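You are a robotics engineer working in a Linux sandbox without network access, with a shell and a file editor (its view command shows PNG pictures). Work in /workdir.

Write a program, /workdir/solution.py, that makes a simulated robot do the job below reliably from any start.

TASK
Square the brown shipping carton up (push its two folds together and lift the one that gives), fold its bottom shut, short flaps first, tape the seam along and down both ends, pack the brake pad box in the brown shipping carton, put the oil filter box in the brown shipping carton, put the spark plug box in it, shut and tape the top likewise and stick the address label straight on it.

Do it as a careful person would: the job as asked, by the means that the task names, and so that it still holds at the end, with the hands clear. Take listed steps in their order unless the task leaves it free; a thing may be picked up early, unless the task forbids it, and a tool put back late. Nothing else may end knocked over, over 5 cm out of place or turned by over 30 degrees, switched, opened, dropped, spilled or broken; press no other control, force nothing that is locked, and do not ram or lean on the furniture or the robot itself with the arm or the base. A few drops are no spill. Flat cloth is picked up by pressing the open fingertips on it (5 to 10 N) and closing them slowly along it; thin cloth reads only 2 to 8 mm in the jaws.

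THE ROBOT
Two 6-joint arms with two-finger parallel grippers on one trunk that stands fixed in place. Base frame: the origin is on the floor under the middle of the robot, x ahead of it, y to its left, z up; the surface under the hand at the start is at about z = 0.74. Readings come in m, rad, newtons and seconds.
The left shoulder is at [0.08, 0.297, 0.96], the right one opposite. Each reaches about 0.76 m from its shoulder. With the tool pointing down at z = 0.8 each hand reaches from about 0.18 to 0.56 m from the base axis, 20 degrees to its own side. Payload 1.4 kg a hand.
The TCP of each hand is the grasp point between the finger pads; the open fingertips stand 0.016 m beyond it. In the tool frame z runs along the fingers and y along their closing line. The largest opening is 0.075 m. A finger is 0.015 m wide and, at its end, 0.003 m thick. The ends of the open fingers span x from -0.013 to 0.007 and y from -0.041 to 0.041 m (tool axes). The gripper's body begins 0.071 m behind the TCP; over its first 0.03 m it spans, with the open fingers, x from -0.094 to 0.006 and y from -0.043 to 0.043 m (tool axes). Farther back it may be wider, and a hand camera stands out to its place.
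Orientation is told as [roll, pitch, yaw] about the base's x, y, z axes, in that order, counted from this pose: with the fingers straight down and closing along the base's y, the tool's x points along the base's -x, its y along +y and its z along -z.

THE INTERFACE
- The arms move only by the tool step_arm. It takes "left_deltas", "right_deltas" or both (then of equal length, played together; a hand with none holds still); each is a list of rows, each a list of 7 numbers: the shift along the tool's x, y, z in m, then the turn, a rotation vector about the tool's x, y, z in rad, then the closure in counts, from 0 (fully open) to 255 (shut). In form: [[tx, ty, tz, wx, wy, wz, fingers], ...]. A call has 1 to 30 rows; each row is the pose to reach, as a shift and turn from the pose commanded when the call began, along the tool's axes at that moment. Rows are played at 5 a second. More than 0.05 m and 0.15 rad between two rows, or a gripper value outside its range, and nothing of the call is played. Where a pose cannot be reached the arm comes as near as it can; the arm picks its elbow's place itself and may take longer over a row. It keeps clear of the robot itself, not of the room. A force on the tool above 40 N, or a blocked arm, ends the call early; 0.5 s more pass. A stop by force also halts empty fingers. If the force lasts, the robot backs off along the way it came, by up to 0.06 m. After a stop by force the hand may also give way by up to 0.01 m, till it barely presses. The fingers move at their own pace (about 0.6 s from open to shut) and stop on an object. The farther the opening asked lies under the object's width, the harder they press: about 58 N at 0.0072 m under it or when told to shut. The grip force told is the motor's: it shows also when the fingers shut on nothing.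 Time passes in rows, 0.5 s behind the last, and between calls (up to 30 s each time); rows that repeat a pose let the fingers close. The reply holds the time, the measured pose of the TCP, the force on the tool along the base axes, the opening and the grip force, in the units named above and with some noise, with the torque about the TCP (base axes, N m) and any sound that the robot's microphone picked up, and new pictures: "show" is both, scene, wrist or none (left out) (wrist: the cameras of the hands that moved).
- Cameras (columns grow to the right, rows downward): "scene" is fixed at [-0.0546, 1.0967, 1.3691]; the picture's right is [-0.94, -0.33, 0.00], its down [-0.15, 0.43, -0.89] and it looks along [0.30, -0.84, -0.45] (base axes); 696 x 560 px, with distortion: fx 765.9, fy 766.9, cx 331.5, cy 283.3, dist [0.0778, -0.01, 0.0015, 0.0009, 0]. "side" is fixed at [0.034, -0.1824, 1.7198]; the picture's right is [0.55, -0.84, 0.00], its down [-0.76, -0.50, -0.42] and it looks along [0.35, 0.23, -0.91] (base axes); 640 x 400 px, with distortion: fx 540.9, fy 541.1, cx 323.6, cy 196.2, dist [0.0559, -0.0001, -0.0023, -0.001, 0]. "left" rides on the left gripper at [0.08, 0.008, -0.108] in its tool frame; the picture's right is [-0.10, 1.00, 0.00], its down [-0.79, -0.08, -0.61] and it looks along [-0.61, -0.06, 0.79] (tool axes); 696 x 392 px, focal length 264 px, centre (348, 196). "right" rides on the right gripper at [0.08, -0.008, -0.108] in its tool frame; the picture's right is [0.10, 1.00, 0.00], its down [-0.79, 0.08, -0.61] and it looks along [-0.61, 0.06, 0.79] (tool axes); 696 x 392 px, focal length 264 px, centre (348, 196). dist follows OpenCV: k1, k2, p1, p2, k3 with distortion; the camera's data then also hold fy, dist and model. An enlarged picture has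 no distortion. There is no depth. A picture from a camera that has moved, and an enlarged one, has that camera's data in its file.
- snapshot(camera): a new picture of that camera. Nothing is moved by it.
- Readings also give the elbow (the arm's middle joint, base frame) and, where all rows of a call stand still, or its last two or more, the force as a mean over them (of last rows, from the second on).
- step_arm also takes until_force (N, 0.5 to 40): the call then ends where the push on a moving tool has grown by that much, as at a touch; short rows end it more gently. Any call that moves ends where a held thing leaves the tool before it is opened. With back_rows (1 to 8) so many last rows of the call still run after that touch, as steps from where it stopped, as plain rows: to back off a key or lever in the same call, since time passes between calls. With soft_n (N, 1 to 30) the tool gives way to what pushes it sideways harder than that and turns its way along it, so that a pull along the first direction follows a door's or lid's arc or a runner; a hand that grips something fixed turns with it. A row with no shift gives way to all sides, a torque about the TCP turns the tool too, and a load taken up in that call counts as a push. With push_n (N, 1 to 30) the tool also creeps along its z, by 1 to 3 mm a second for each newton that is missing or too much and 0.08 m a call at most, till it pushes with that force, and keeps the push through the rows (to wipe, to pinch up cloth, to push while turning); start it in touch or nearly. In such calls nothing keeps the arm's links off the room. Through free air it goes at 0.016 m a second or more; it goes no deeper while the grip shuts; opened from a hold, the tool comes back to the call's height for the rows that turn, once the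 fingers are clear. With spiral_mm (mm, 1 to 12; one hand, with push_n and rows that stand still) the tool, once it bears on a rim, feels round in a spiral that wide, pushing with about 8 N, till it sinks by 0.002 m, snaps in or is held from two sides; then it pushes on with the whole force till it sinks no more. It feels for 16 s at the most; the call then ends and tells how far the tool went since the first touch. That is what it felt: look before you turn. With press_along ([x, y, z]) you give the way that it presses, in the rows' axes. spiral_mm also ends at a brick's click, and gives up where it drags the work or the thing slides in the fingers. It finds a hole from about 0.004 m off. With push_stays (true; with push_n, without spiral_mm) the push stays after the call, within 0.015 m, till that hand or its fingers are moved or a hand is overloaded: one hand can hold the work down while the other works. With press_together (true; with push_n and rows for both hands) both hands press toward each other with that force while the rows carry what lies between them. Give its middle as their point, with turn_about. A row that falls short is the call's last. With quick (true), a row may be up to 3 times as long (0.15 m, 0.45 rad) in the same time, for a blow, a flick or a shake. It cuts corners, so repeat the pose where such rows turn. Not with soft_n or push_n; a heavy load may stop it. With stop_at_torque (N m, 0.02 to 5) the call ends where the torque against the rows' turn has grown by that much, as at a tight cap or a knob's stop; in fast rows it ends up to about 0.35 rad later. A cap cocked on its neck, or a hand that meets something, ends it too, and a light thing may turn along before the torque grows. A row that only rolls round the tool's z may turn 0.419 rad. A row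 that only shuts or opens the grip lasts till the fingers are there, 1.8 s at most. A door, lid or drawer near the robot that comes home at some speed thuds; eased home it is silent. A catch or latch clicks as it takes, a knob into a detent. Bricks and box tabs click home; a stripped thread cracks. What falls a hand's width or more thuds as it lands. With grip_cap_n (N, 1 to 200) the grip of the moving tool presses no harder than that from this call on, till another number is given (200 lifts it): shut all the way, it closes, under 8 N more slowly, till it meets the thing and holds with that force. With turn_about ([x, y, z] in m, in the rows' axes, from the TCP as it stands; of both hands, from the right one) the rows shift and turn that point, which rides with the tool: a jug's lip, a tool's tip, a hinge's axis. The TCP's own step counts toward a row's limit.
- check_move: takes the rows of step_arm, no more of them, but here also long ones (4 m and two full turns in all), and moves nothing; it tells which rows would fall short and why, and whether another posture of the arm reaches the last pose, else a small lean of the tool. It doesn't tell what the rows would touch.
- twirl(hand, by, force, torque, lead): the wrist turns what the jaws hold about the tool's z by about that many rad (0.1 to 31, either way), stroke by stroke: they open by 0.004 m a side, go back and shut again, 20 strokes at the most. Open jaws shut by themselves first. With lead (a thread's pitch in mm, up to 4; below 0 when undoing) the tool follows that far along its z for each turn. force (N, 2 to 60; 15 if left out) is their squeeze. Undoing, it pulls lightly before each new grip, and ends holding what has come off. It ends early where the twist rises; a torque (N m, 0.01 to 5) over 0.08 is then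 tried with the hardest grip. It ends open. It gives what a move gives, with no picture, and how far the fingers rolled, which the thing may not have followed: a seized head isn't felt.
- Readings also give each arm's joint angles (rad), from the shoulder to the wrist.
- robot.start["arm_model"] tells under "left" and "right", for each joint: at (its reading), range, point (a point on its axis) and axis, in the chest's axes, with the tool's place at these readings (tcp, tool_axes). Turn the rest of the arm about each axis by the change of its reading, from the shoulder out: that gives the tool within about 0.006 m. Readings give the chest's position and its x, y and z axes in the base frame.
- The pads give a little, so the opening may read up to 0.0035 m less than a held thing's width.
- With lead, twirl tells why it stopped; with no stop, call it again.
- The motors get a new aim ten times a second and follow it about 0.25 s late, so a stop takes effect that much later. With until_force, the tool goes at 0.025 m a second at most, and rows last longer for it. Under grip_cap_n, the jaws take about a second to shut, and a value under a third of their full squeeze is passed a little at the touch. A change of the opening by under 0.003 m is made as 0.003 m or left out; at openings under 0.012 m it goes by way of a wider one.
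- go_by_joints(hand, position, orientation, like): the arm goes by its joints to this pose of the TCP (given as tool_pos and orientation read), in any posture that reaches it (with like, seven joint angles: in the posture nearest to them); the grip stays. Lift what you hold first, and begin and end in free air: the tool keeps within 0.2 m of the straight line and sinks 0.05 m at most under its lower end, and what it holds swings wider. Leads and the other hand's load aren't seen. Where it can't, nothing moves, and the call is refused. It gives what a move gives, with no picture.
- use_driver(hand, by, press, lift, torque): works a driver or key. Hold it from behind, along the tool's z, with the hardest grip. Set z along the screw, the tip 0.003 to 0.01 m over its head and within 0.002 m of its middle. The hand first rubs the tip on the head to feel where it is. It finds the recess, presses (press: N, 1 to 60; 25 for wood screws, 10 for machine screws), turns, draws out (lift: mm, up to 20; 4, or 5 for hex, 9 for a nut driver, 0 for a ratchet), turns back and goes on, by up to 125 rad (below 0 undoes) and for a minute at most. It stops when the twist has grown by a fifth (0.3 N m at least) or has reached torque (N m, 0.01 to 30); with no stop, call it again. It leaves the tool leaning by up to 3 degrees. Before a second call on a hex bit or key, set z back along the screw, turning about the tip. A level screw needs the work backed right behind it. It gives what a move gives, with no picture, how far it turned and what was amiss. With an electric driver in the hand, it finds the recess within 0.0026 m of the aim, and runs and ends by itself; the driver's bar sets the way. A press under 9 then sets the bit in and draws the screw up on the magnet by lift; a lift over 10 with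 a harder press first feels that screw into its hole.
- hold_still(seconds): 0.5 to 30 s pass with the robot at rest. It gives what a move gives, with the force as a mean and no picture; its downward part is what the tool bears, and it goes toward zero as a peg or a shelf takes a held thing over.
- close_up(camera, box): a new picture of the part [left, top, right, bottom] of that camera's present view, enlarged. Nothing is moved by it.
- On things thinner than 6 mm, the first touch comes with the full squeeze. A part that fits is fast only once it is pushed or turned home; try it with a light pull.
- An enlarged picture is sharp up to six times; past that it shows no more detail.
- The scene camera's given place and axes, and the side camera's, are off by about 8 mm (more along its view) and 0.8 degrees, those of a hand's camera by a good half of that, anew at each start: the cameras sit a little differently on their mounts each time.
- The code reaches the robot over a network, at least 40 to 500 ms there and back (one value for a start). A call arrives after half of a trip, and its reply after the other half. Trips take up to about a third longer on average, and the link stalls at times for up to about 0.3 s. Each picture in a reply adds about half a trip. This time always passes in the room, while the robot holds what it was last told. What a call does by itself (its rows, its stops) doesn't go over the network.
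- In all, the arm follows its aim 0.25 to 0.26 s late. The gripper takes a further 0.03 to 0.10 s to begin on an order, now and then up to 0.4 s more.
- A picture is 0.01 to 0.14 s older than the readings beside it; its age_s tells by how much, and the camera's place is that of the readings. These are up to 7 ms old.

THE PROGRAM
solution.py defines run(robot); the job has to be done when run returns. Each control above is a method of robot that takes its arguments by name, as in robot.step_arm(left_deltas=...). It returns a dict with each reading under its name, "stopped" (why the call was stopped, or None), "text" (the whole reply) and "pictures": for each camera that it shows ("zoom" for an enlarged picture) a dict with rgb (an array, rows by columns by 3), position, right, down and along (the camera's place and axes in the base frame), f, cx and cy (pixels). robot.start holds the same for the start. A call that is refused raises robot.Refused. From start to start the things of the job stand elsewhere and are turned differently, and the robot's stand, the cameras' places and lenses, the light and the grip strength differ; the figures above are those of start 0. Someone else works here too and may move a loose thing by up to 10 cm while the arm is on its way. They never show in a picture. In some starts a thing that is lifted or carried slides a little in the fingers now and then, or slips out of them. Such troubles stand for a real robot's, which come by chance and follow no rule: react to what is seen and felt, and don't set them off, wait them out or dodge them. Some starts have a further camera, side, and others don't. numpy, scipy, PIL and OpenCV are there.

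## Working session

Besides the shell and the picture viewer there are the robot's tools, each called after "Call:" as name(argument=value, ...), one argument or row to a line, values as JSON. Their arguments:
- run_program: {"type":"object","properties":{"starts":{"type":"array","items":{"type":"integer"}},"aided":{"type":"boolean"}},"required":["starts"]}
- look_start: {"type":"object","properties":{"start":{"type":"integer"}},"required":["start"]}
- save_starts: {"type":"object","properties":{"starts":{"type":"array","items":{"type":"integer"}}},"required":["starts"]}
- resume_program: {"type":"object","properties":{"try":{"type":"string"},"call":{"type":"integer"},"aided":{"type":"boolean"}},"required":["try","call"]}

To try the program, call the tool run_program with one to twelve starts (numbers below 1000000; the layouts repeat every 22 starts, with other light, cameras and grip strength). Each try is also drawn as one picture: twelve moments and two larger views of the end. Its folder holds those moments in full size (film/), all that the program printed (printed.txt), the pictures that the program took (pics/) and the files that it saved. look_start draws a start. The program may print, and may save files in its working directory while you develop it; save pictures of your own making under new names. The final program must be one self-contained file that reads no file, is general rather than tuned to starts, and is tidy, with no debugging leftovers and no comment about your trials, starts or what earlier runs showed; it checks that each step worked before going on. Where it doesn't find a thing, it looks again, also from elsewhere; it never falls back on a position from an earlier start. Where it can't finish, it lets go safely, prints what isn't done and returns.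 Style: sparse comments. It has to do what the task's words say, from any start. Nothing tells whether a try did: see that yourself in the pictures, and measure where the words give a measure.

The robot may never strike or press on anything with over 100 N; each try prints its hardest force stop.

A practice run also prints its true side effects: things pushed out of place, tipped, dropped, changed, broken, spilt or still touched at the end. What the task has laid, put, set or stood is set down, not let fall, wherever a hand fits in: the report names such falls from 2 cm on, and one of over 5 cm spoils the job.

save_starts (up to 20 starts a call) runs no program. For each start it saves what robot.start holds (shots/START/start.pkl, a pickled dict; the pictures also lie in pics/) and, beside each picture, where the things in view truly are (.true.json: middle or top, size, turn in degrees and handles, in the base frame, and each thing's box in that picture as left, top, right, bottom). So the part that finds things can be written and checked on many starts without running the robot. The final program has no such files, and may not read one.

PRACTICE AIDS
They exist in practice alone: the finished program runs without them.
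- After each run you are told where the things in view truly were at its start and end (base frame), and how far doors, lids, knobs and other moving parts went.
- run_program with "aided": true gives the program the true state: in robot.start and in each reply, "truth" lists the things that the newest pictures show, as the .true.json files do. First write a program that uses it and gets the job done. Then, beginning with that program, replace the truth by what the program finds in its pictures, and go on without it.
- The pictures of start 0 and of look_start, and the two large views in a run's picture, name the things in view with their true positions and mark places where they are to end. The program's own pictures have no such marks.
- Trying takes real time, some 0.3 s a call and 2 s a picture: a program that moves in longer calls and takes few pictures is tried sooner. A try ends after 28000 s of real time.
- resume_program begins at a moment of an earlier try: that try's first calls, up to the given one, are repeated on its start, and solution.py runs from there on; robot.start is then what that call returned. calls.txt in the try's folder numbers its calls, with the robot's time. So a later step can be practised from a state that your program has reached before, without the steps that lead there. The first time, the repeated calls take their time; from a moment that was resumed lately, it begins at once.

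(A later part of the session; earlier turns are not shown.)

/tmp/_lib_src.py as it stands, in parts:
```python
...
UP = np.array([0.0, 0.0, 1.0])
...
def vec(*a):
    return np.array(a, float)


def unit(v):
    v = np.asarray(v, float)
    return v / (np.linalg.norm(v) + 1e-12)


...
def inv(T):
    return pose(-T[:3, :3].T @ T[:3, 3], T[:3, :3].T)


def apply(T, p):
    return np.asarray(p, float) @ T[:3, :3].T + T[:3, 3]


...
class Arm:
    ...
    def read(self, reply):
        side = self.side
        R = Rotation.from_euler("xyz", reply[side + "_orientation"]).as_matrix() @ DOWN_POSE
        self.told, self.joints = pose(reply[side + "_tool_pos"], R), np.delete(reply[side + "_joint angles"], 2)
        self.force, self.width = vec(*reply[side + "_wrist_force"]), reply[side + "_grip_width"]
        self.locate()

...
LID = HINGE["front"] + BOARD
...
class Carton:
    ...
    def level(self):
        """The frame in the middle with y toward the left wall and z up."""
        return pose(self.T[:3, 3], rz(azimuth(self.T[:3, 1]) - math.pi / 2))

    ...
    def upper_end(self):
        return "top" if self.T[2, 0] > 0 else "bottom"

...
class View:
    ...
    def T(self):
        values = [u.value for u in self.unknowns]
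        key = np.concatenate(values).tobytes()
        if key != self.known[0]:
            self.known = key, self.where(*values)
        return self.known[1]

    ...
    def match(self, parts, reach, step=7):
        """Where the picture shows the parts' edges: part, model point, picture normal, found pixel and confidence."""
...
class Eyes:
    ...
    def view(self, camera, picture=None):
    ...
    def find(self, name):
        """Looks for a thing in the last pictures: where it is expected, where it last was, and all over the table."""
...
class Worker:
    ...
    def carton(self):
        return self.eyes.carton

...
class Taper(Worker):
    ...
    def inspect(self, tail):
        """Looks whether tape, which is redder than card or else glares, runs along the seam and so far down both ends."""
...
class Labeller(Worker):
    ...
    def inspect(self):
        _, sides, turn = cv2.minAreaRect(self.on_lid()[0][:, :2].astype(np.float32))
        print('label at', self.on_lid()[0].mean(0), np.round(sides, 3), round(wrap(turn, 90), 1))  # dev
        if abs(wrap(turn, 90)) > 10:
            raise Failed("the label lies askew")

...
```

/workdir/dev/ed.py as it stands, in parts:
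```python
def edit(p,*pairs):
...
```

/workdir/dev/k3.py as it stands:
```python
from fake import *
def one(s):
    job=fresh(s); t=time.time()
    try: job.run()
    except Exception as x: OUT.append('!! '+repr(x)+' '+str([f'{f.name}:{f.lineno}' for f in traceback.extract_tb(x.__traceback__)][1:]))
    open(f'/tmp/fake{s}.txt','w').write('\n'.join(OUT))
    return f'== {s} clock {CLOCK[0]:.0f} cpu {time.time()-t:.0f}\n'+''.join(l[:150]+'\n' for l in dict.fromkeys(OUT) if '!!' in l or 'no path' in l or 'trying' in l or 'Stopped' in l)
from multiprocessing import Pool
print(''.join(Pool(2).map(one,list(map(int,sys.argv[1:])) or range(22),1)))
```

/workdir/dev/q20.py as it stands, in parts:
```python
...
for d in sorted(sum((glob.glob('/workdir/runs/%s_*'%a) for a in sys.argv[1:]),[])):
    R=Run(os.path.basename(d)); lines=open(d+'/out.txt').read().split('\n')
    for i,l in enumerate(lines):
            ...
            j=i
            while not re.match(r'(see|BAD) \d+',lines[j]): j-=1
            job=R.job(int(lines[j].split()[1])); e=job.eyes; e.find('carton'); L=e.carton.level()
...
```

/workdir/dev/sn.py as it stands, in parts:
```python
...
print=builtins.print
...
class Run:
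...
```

```bash
cd /workdir/dev && cat > /tmp/x.py <<'EOF'
from ed import edit
edit('j',
('''        points = [[(across, *spot) for across in (-0.012, 0, 0.012, -0.05, -0.042, 0.042, 0.05)] for spot in way]
''','''        points = np.array([[(across, *spot) for across in (-0.012, 0, 0.012, -0.05, -0.042, 0.042, 0.05)] for spot in way])
        normals = [UP if height == LID else vec(0, np.sign(along), 0) for along, height in way]
'''),
('''            colours = self.eyes.colours(apply(self.carton.level(), points))
''','''            L = self.carton.level()
            colours = self.eyes.colours(apply(L, points))
            cameras = [apply(inv(L), view.T[:3, 3]) for view in self.eyes.views]
            edge_on = [[unit(camera - point) @ normal < 0.25 for point, normal in zip(points[:, 1], normals)] for camera in cameras]
            colours[np.array(edge_on)] = np.ma.masked
'''))
EOF
python3 - < /tmp/x.py; sed -n '/def inspect/,$p' ../src/j_tape.py; cat ../src/y_job.py
```

```text
    def inspect(self, tail):
        """Looks whether tape, which is redder than card or else glares, runs along the seam and so far down both ends."""
        body, L = self.body, self.carton.level()
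        goals = {}
        for side in SIDES:
            end = SIGN[side] * L[:3, 1]
            target = apply(L, (0, SIGN[side] * LENGTH / 2, LID - 0.02))
            options = [target + reach * (rz(rad(way)) @ end * math.cos(rad(rise)) + UP * math.sin(rad(rise)))
                       for way in (0, 30, -30, 55, -55) for reach in (0.22, 0.28) for rise in (35, 50, 20)]
            T, merit = choose([T for point in options for T in self.eyes.lookouts(side, point, target)], lambda T: [body.merit(side, [T], width=OPEN)], 0.8)
            goals[side] = T if merit > 0.1 else REST[side]
        way = [(sign * (LENGTH / 2 + BOARD), LID - depth) for sign in (-1, 1) for depth in np.arange(0.012, tail, 0.02)]
        way += [(along, LID) for along in np.linspace(-0.098, 0.098, 11)]
        points = np.array([[(across, *spot) for across in (-0.012, 0, 0.012, -0.05, -0.042, 0.042, 0.05)] for spot in way])
        normals = [UP if height == LID else vec(0, np.sign(along), 0) for along, height in way]
        contrast = np.ma.masked_all(len(way))
        for poses in (goals, REST):
            body.go(**poses, grip=dict.fromkeys(SIDES, OPEN), settle=False)
            self.eyes.look()
            L = self.carton.level()
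            colours = self.eyes.colours(apply(L, points))
            cameras = [apply(inv(L), view.T[:3, 3]) for view in self.eyes.views]
            edge_on = [[unit(camera - point) @ normal < 0.25 for point, normal in zip(points[:, 1], normals)] for camera in cameras]
            colours[np.array(edge_on)] = np.ma.masked
            excess = np.ma.median(colours[:, :, :3], 2) - np.ma.median(colours[:, :, 3:], 2)
            contrast = np.ma.vstack([contrast, excess[..., 0] + 0.3 * excess[..., 2].clip(0)]).max(0)
            print('redder', (100 * contrast).round())  # dev
            if contrast.filled(0).min() > 0.05:
                return
        if contrast.filled(1).min() < 0.05:
            raise Failed("the tape does not run all the way")


# ---------------------------------------------------------------- the job

LOOSE = ("carton", "gun", *GOODS)


class Job(Worker):
    def __init__(self, robot):
        body = Body(robot)
        super().__init__(body, Eyes(body))
        self.taped = set()
        self.mover, self.folder, self.taper, self.packer, self.labeller = (
            kind(self.body, self.eyes) for kind in (Mover, Folder, Taper, Packer, Labeller))

    def on_table(self, points):
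        """How far the points stay inside the table's edges."""
        local = apply(inv(self.eyes.pose("table")), points) - TABLETOP / 2 * (1, 0, 0)
        return (TABLETOP / 2 - np.abs(local))[..., :2].min(-1)

    def standing_merits(self, spot, half, overhang=0.0):
        rim = apply(spot, [(x * half[0], y * half[1], z) for x in np.linspace(-1, 1, 7) for y in np.linspace(-1, 1, 7) for z in (0.01, 0.07)])
        yield (self.on_table(rim).min() + overhang) / 0.012
        yield min(box_distance(rim, box).min() for name, box in self.body.boxes.items() if name.startswith(("feeder", "leaflet"))) / 0.035

    @staticmethod
    def first_turn(start, end):
        return [start @ pose((-0.015, 0, HEIGHTS[0])), end @ pose(0.16 * UP, ry(rad(70)))]

    def turning_merits(self, spot):
        yield from self.standing_merits(spot, (0.08, 0.11))
        L = shifted(spot, HEIGHTS[3] * UP)
        yield 0.5 + self.body.merit("left", [self.packer.lowered(L, name, 1, 0) for name in GOODS], ("table", *LOOSE), 0)
        yield from (self.mover.best_pinch(side, self.first_turn(spot, spot), LOOSE)[1] for side in SIDES)

    def squaring_merits(self, B):
        body, folder = self.body, self.folder
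        yield from self.standing_merits(B @ pose((0, -WIDTH / 2, 0)), (0.127, 0.18), 0.06)
        yield body.merit("right", [shifted(folder.on_fold(B, 0), -0.016 * B[:3, 1]), folder.on_fold(B, rad(140))], ("table", *LOOSE), 0)
        yield body.merit("left", [folder.backstop(B)], ("table", *LOOSE), 0)
        yield from (0.15 + self.mover.best_pinch(side, self.first_turn(B, self.turn_spot), LOOSE)[1] for side in SIDES)

    def taping_merits(self, spot):
        yield from self.standing_merits(spot, (0.08, 0.11), 0.035)
        for height in HEIGHTS[1::2]:
            yield from self.taper.merits(shifted(spot, height * UP), LOOSE)
            frames = [shifted(blend(self.turn_spot, spot, t), (height + rise) * UP) for t, rise in ((0, 0.015), (0.5, 0.04), (0.75, 0.04), (1, 0.015))]
            yield from (self.mover.best_pinch(side, frames, LOOSE)[1] for side in SIDES)

    def station_merits(self, S):
        balls = apply(S, GUN_BALLS[:, :3])
        yield self.on_table(balls[5:]).min() / 0.02
        yield (box_distance(balls, self.body.boxes["feeder"]) - GUN_BALLS[:, 3]).min() / 0.025
        yield self.body.merit("right", [shifted(S @ Taper.GRASP, z * UP) for z in (0, 0.08)], ("table", *LOOSE))

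    def plan(self):
        """Chooses where the carton is squared, turned and taped, and where the gun lies ready to hand."""
        def spots(xs, ys, yaws, liked):
            numbers = sorted(itertools.product(xs, ys, np.radians(yaws)), key=lambda p: np.linalg.norm((p - liked) * (1, 1, 0.2)))
            return [on_table(p) for p in numbers]
        self.turn_spot, m1 = choose(spots(np.arange(0.35, 0.5, 0.01), np.arange(0.02, 0.17, 0.02), [0, -10, 10], vec(0.37, 0.02, 0)), self.turning_merits, 0.6)
        here = vec(*self.carton.floor()[:2, 3], 0)
        self.flat_spot, self.flat_merit = choose(spots(np.arange(0.36, 0.5, 0.02), np.arange(-0.02, 0.2, 0.02), [0, 10, 20], here), self.squaring_merits, 0.8)
        self.tape_spot, m3 = choose(spots(np.arange(0.36, 0.52, 0.02), np.arange(-0.12, 0.1, 0.02), range(25, 76, 5), vec(0.44, -0.06, rad(55))),
                                    self.taping_merits, 0.8)
        x, y, _ = apply(self.eyes.pose("gun"), ROLL)
        stations = spots(x + np.arange(-0.24, 0.01, 0.04), y + np.arange(-0.06, 0.1, 0.03), [25, 35, 45, 55], vec(x, y, rad(35)))
        self.gun_station, m4 = choose(stations @ pose(-ROLL * (1, 1, 0)), self.station_merits, 0.7)
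        for S, m in ((self.turn_spot, self.turning_merits), (self.flat_spot, self.squaring_merits), (self.tape_spot, self.taping_merits), (self.gun_station, self.station_merits)):  # dev
            print('spot', m.__name__[:4], S[:2, 3].round(2), round(deg(azimuth(S[:3, 0]))), np.minimum(1, np.round(list(m(S)), 1)))  # dev

    def free_places(self, name, zones, merit_of, waiting=0):
        """Poses for a box, the best first: of good merit, well clear of all else, and leaving room for the boxes that wait."""
        zones = zones + [(T, half + 0.017 * (other in GOODS)) for other, (T, half) in self.body.boxes.items() if other not in (name, "table")]
        grid = itertools.product(np.arange(0.26, 0.66, 0.03), np.arange(-0.05, 0.56, 0.025), np.radians(range(-180, 180, 30)))
        rated = [(P, self.packer.clearance(name, P, zones) / 0.03) for P in map(on_table, grid) if self.on_table(P[:3, 3]) > 0.045]
        rated = [(P, min(merit, merit_of(P) + 0.05)) for P, merit in rated if merit > 0.4]
        rated = [(P, merit) for P, merit in rated if merit > 0.4]
        points = np.array([P[:2, 3] for P, _ in rated])

        def worth(P, merit):
            spread = np.linalg.norm(points - P[:2, 3], axis=1).max() / (0.11 * waiting) if waiting else 1
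            return min(1, merit, spread) - 0.5 * math.dist(P[:2, 3], (0.38, 0.38))
        return [P for P, _ in sorted(rated, key=lambda place: -worth(*place))]

    def park(self, zones, spot, wanted=tuple(GOODS)):
        """Moves boxes out of the zones and to where the left hand can pack them from; the right hand passes far ones on."""
        packer, eyes = self.packer, self.eyes

        def misplaced():
            return [name for name in wanted if name in eyes.placed
                    and (packer.clearance(name, eyes.pose(name), zones) < 0 or packer.handy(name, eyes.pose(name), spot) < 0.2)]

        def act(_):
            names = misplaced()
            for side, name in (*itertools.product(SIDES, names), *itertools.product(["left"], packer.beside(*names))):
                if side == "left":
                    goals = self.free_places(name, zones, lambda P: packer.handy(name, P, spot), len(names) - 1)
                else:
                    goals = self.free_places(name, [], lambda P: max(packer.ease("left", name, P @ H) for H in packer.grasps(name, (30,))))
                plan, merit = packer.plan_shift(side, name, goals)
                print('park', name, side, len(goals), merit)  # dev
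                if merit > 0.1:
                    return packer.shift_box(side, name, *plan)
            raise Failed("a box is out of the hands' reach")
        self.achieve("bring the goods to hand", lambda: not misplaced(), act, 9)

    def hand_zones(self, spot):
        """Where the left hand will be when it turns the carton that stands on this spot."""
        frames = self.first_turn(spot, self.turn_spot)
        hand = frames[0] @ self.mover.pinching("left", *self.mover.best_pinch("left", frames, LOOSE)[0], LENGTH / 2 + 0.02)
        return [(hand @ pose(ball[:3]), np.full(3, ball[3] + 0.013)) for ball in PALM if ball[3] > 0.02]

    def work_zones(self):
        B, target = self.carton.floor(), self.flat_spot
        zones = [(blend(B, target, t) @ pose((0, -WIDTH / 2, 0)), vec(0.137, 0.19, 1)) for t in (0.3, 0.6, 1)]
        zones += [(target @ pose((0, 0.1, 0)), vec(0.1, 0.08, 1)), (self.turn_spot, vec(0.137, 0.17, 1)), (self.tape_spot, vec(0.12, 0.17, 1))]
        return zones + self.hand_zones(target) + self.hand_zones(self.turn_spot)

    def achieve(self, what, done, act, tries=3):
        """Acts until a look shows that the step is done; the act is told how often it has failed."""
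        failures = moves = 0
        while not done():
            if failures >= tries or moves > 5:
                raise Failed(f"could not {what}")
            try:
                act(failures)
                self.eyes.look()
            except Moved as trouble:
                print(trouble)
                moves += 1
                continue
            except Failed as trouble:
                print(f"trying to {what}: {trouble}")
                self.recover()
            failures += 1
        self.mark(what)

    def recover(self):
        body, eyes = self.body, self.eyes
        for side in SIDES[::-1]:
            with contextlib.suppress(Failed):
                body.withdraw(side)
        lost = {arm.load: arm for arm in body.arm.values() if arm.load in eyes.things and arm.width < 0.008}
        for name, arm in lost.items():
            eyes.put(name, eyes.pose(name))
            arm.let_go()
        eyes.look()
        for name in lost:
            eyes.take(name)
            if name not in GOODS or not self.packer.inside(name):
                eyes.put(name, eyes.pose(name))
                eyes.look(name)
        for side, arm in body.arm.items():
            if arm.load in GOODS:
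                self.packer.put_on_table(side, arm.load, eyes.pose(arm.load))

    def bring_gun(self, goal):
        self.achieve("move the tape gun", lambda: not self.body.right.load and near(self.eyes.pose("gun"), goal, 0.02, 0.15),
                     lambda _: self.taper.shift_gun(goal))

    def square(self):
        def act(_):
            self.park(self.zones, self.turn_spot)
            self.achieve("slide the flat carton", lambda: near(self.carton.floor(), self.flat_spot, 0.03, 0.15)
                         and min(self.squaring_merits(self.carton.floor())) > self.flat_merit / 2, lambda _: self.mover.slide_flat(self.flat_spot))
            self.folder.open_carton()
        self.achieve("square the carton", lambda: self.carton.angle > rad(74), act, 7)

    def turn_to(self, turns):
        def act(failures):
            if failures:
                with contextlib.suppress(Failed):
                    self.park(self.zones + self.hand_zones(on_table(carton_numbers(self.carton))), self.turn_spot)
            self.mover.turn(self.turn_spot)
        self.achieve("turn the carton", lambda: self.carton.turns() == turns, act, 6)

    def place(self, spot, slack=1.0):
        self.achieve("place the carton", lambda: near(on_table(carton_numbers(self.carton)), spot, 0.022 * slack, 0.11 * slack),
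                     lambda failures: self.mover.place(spot, failures in (2, 4)), 6)

    def fold(self, what, walls, done, act):
        self.eyes.loosen(*walls)
        self.achieve(what, done, act, 4)
        self.eyes.loosen()

    def shut(self):
        def fold_long(_):
            self.place(self.tape_spot, 1.5)
            self.folder.fold_long(side)
        self.fold("fold the short flaps", SIDES, lambda: min(self.carton.short_flaps()) > 84, lambda failures: self.folder.fold_short(150 + 4 * failures))
        self.place(self.tape_spot)
        for side in SIDES:
            self.fold("fold a long flap", [self.carton.long_wall(side)], lambda: self.carton.long_flap(side) > rad(38), fold_long)

    def tape(self):
        def act(failures):
            try:
                self.bring_gun(self.gun_station)
                self.place(self.tape_spot, 1.5 if min(self.taper.merits(self.carton.level(), LOOSE)) > 0.45 else 0.5)
                self.taper.tape()
                self.bring_gun(self.gun_station)
                self.taper.inspect(0.06 if failures < 2 else 0.04)
            except Failed:
                self.carton.fold(55, "front", "back")
                self.eyes.loosen("front", "back")
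                raise
            self.taped.add(self.carton.upper_end())
        self.achieve("tape the seam", lambda: self.carton.upper_end() in self.taped, act, 5)

    def pack(self):
        def act(_):
            self.park([], None, [name])
            self.packer.pack(name)
        self.fold("spread the short flaps", SIDES, lambda: max(self.carton.short_flaps()) < -12, lambda _: self.folder.spread_short())
        for name in GOODS:
            self.achieve(f"pack the {name}", lambda: self.packer.inside(name), act)

    def prepare(self):
        self.eyes.survey()
        self.plan()
        self.zones = self.work_zones()
        self.bring_gun(self.gun_station)

    def turn_over(self):
        self.place(self.turn_spot)
        self.turn_to(2)
        self.turn_to(3)

    def label(self):
        self.place(self.turn_spot)
        self.achieve("stick the label on", self.labeller.stuck, lambda _: self.labeller.stick())
        self.labeller.inspect()

    def let_go(self):
        """Sets down what the hands hold and takes them clear."""
        for step in (self.recover, lambda: self.taper.home is None or self.bring_gun(self.taper.home), self.body.rest):
            with contextlib.suppress(Failed):
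                step()

    def run(self):
        steps = {"find the things": self.prepare,
                 "square the carton": self.square,
                 "turn its bottom up": lambda: self.turn_to(1),
                 "fold the bottom shut": self.shut,
                 "tape the bottom": self.tape,
                 "turn the carton over": self.turn_over,
                 "pack the goods": self.pack,
                 "fold the top shut": self.shut,
                 "tape the top": self.tape,
                 "put the tape gun back": lambda: self.bring_gun(self.taper.home),
                 "stick the label on": self.label}
        for k, step in enumerate(steps.values()):
            try:
                step()
            except Failed as trouble:
                print(f"Stopped: {trouble}. Not done: {', '.join(list(steps)[k:])}.")
                return self.let_go()
        print("The carton is packed, taped and labelled.")
```

```bash
cd /workdir/dev; cd /workdir; sh dev/b.sh dev/y2.py; cd dev; (timeout 550 python3 k3.py 4 2>&1 | tail -3) & (cd /workdir/dev; timeout 550 python3 k3.py 5 2>&1 | tail -3); wait; cat /workdir/dev/y2.py; cat /workdir/dev/b.sh
```

```text
== 4 clock 358 cpu 13
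!! IndexError('arrays used as indices must be of integer (or boolean) type') ['run:2435', 'tape:2389', 'achieve:2307', 'act:2383', 'inspect:1947', 'in

== 5 clock 374 cpu 14
!! IndexError('arrays used as indices must be of integer (or boolean) type') ['run:2435', 'tape:2389', 'achieve:2307', 'act:2383', 'inspect:1947', 'in

def run(robot):
    if round(1e4 * robot.start['left_tool_pos'][0]) % 2:
        robot.start['pictures'].pop('side', None); print('NO SIDE CAMERA')
    job = begin(robot)
    try: job.run()
    except Exception: print(traceback.format_exc())
    finally: save()
#!/bin/sh
# usage: dev/b.sh experiment.py [state.pkl]
cd /workdir
cat src/[a-y]_*.py dev/hooks.py > solution.py
if [ -n "$2" ]; then python3 -c "import sys,zlib,base64;print('STATE=%r'%base64.b64encode(zlib.compress(open('$2','rb').read())).decode())" >> solution.py; fi
cat $1 >> solution.py
python3 -c "import solution"
```

```bash
cd /workdir/dev && grep -n "colours" *.py ../src/*.py | grep -v "^solution_" | head -30
```

```text
fake.py:30:Eyes.colours=lambda e,points:np.ma.array([np.zeros(np.shape(points))+(np.arange(7)<3)[:,None]])
q18.py:12:            red = e.colours(apply(L, points))[..., int(os.environ.get("CH",0))]
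q20.py:1:"""Collects the inspection colours of aided runs -> /tmp/insp.pkl"""
q20.py:15:            D.append(dict(run=os.path.basename(d),line=i,cams=[v.cam for v in e.views],colours=e.colours(points),cos=np.array(cos),end=e.carton.upper_end()))
t1.py:8:        b=e.colours(P)[...,c]
../src/e_vision.py:141:        colours, depths, camera = np.full(self.cover.shape, -1, np.int32), np.full(self.cover.shape, 9.0), inv(self.T)
../src/e_vision.py:148:                cv2.fillConvexPoly(colours, hull, colour, shift=3)
../src/e_vision.py:150:        return colours, depths
../src/e_vision.py:154:        colours, depths = self.render(parts)
../src/e_vision.py:156:        return (self.odds[shown, colours[shown]] - 0.3).sum()
../src/e_vision.py:163:        """How much each pixel looks like each of the colours."""
../src/e_vision.py:178:        """Points on the parts' visible edges: part, place, picture normal, and the colours inside and outside."""
../src/g_eyes.py:223:    def colours(self, points):
../src/g_eyes.py:234:        colours = self.colours(points)
../src/g_eyes.py:235:        return np.ma.array(View.likeness(colours.filled(0))[..., COLOURS.index(colour)], mask=colours.mask[..., 0]).mean(0)
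../src/j_tape.py:200:            colours = self.eyes.colours(apply(L, points))
../src/j_tape.py:203:            colours[np.array(edge_on)] = np.ma.masked
../src/j_tape.py:204:            excess = np.ma.median(colours[:, :, :3], 2) - np.ma.median(colours[:, :, 3:], 2)
```

```bash
cd /workdir/dev && cat > /tmp/x.py <<'EOF'
from ed import edit
edit('j',
('''        points = np.array([[(across, *spot) for across in (-0.012, 0, 0.012, -0.05, -0.042, 0.042, 0.05)] for spot in way])
        normals = [UP if height == LID else vec(0, np.sign(along), 0) for along, height in way]
''','''        points = [[(across, *spot) for across in (-0.012, 0, 0.012, -0.05, -0.042, 0.042, 0.05)] for spot in way]
        normals = [[UP if height == LID else np.sign(along) * L[:3, 1]] for along, height in way]
'''),
('''            L = self.carton.level()
            colours = self.eyes.colours(apply(L, points))…np.ma.masked
''','''            colours = self.eyes.colours(apply(self.carton.level(), points), normals)
'''))
edit('g',
('''    def colours(self, points):
        """What each of the last pictures shows at these points, or NaN where they are hidden."""
''','''    def colours(self, points, normals=None):
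        """What each of the last pictures shows at these points, masked where they are hidden or their face is seen edge-on."""
'''),
('''            out.append(np.where(shown''','''            if normals is not None:
                sight = view.T[:3, 3] - points
                shown &= ((sight * normals).sum(-1) > 0.25 * np.linalg.norm(sight, axis=-1)).ravel()
            out.append(np.where(shown'''))
EOF
python3 - < /tmp/x.py; sed -n '/def inspect/,$p' ../src/j_tape.py; sed -n '/def colours/,$p' ../src/g_eyes.py; sed -i 's/Eyes.colours=lambda e,points:/Eyes.colours=lambda e,points,normals=None:/' fake.py; cd ..; sh dev/b.sh dev/y2.py; cd dev;  (timeout 550 python3 k3.py 4 2>&1 | tail -3) & (cd /workdir/dev; timeout 550 python3 k3.py 5 2>&1 | tail -3); wait; cat /workdir/dev/sn.py | head -40
```

```text
    def inspect(self, tail):
        """Looks whether tape, which is redder than card or else glares, runs along the seam and so far down both ends."""
        body, L = self.body, self.carton.level()
        goals = {}
        for side in SIDES:
            end = SIGN[side] * L[:3, 1]
            target = apply(L, (0, SIGN[side] * LENGTH / 2, LID - 0.02))
            options = [target + reach * (rz(rad(way)) @ end * math.cos(rad(rise)) + UP * math.sin(rad(rise)))
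                       for way in (0, 30, -30, 55, -55) for reach in (0.22, 0.28) for rise in (35, 50, 20)]
            T, merit = choose([T for point in options for T in self.eyes.lookouts(side, point, target)], lambda T: [body.merit(side, [T], width=OPEN)], 0.8)
            goals[side] = T if merit > 0.1 else REST[side]
        way = [(sign * (LENGTH / 2 + BOARD), LID - depth) for sign in (-1, 1) for depth in np.arange(0.012, tail, 0.02)]
        way += [(along, LID) for along in np.linspace(-0.098, 0.098, 11)]
        points = [[(across, *spot) for across in (-0.012, 0, 0.012, -0.05, -0.042, 0.042, 0.05)] for spot in way]
        normals = [[UP if height == LID else np.sign(along) * L[:3, 1]] for along, height in way]
        contrast = np.ma.masked_all(len(way))
        for poses in (goals, REST):
            body.go(**poses, grip=dict.fromkeys(SIDES, OPEN), settle=False)
            self.eyes.look()
            colours = self.eyes.colours(apply(self.carton.level(), points), normals)
            excess = np.ma.median(colours[:, :, :3], 2) - np.ma.median(colours[:, :, 3:], 2)
            contrast = np.ma.vstack([contrast, excess[..., 0] + 0.3 * excess[..., 2].clip(0)]).max(0)
            print('redder', (100 * contrast).round())  # dev
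            if contrast.filled(0).min() > 0.05:
                return
        if contrast.filled(1).min() < 0.05:
            raise Failed("the tape does not run all the way")
    def colours(self, points, normals=None):
        """What each of the last pictures shows at these points, masked where they are hidden or their face is seen edge-on."""
        parts, out = [part for thing in self.others(None) for part in thing.parts()], []
        for view in self.views:
            pixels, depth = view.project(np.reshape(points, (-1, 3)))
            shown = view.visible(pixels, depth) & (cast(view.T[:3, 3], view.rays(pixels), parts)[0] > depth - 0.004)
            if normals is not None:
                sight = view.T[:3, 3] - points
                shown &= ((sight * normals).sum(-1) > 0.25 * np.linalg.norm(sight, axis=-1)).ravel()
            out.append(np.where(shown[:, None], view.sample(pixels[None])[0], np.nan).reshape(np.shape(points)))
        return np.ma.masked_invalid(out)

    def showing(self, points, colour):
        """How much each point looks of this colour, in the mean of the pictures that show it."""
        colours = self.colours(points)
        return np.ma.array(View.likeness(colours.filled(0))[..., COLOURS.index(colour)], mask=colours.mask[..., 0]).mean(0)
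== 4 clock 859 cpu 17

== 5 clock 870 cpu 17

from vl import *
import lib
exec(open('/workdir/dev/hooks.py').read(), vars(lib))
from lib import *
print=builtins.print
for n in ('view','snap','find','gun_in_hand'): setattr(Eyes,n,getattr(lib,'_'+n))
class Run:
    def __init__(self,name):
        self.dir=glob.glob(f'/workdir/runs/{name}')[0]; self.shots,self.snaps=pickle.load(open(self.dir+'/snaps.pkl','rb'))
        self.files=sorted(glob.glob(self.dir+'/pics/*.png'),key=lambda f:int(os.path.basename(f).split('_')[0])); self.files=self.files[-sum(s['index'] is not None for s in self.shots):]
    def job(self,k):
        job=Job(R0); e=job.eyes; S=self.snaps[k]; e.restore(S['eyes']); e.views=[]
        if hasattr(e,'fast'): e.loosen(*[w for w in HINGE if abs(e.carton.flaps[w,e.carton.upper_end()]-e.things['carton'].value[5+FLAPS.index((w,e.carton.upper_end()))])>.01 and (w in SIDES or e.carton.flaps[w,e.carton.upper_end()]<1.5)])
        for i in S['shots']:
            s=self.shots[i]; assert s['cam'] in self.files[s['index']]
            for side,a in e.body.arm.items(): d=s['arms'][side]; a.joints,a.told,a.strain,a.width,a.flaws=d['q'],d['pose'],d['strain'],d['width'],e.flaws[side].value; a.locate(); a.rest_at(a.told); a.opening=a.width
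            v=e.view(s['cam'],{**s['pic'],'rgb':np.array(Image.open(self.files[s['index']]).convert('RGB'))}); v.cam=s['cam']; e.views.append(v)
        vs={v.cam:v for v in e.views}; e.view=vs.get; e.snap(); del e.view
        e.note(); job.S=S; return job
def crop(v,point,size,im=None,out=260):
    (u,w),d=v.project(point); r=size*v.focal[0]/max(d,0.05); im=np.clip(v.rgb,0,255).astype('u1') if im is None else im
    return cv2.warpAffine(im,np.float32([[out/2/r,0,out/2-u*out/2/r],[0,out/2/r,out*.375-w*out/2/r]]),(out,out*3//4))
```

```bash
cd /workdir/dev && cat lib.py | head -5; cat > /tmp/x.py <<'EOF'
from sn import *
for name in ('069_start92','069_start93'):
    d='/workdir/runs/'+name
    R=Run(name); lines=open(d+'/out.txt').read().split('\n')
    for i,l in enumerate(lines):
        if l.startswith('redder'):
            j=i
            while not re.match(r'(see|BAD) \d+',lines[j]): j-=1
            job=R.job(int(lines[j].split()[1])); e=job.eyes; e.find('carton')
            job.body.go=lambda **k:None; e.look=lambda:None
            try: job.taper.inspect(0.06); print(name,e.carton.upper_end(),'ok')
            except Failed as t: print(name,e.carton.upper_end(),t)
EOF
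python3 - < /tmp/x.py
```

```text
import os; os.environ["OMP_NUM_THREADS"]=os.environ["OPENBLAS_NUM_THREADS"]="1"
import sys,glob,pickle,json,os
_src=''.join(open(f).read() for f in sorted(glob.glob('/workdir/src/[a-y]_*.py')))
open('/tmp/_lib_src.py','w').write(_src)
exec(compile(_src,'/tmp/_lib_src.py','exec'))
069_start92 bottom the tape does not run all the way
069_start92 top ok
069_start93 bottom ok
069_start93 top ok
```

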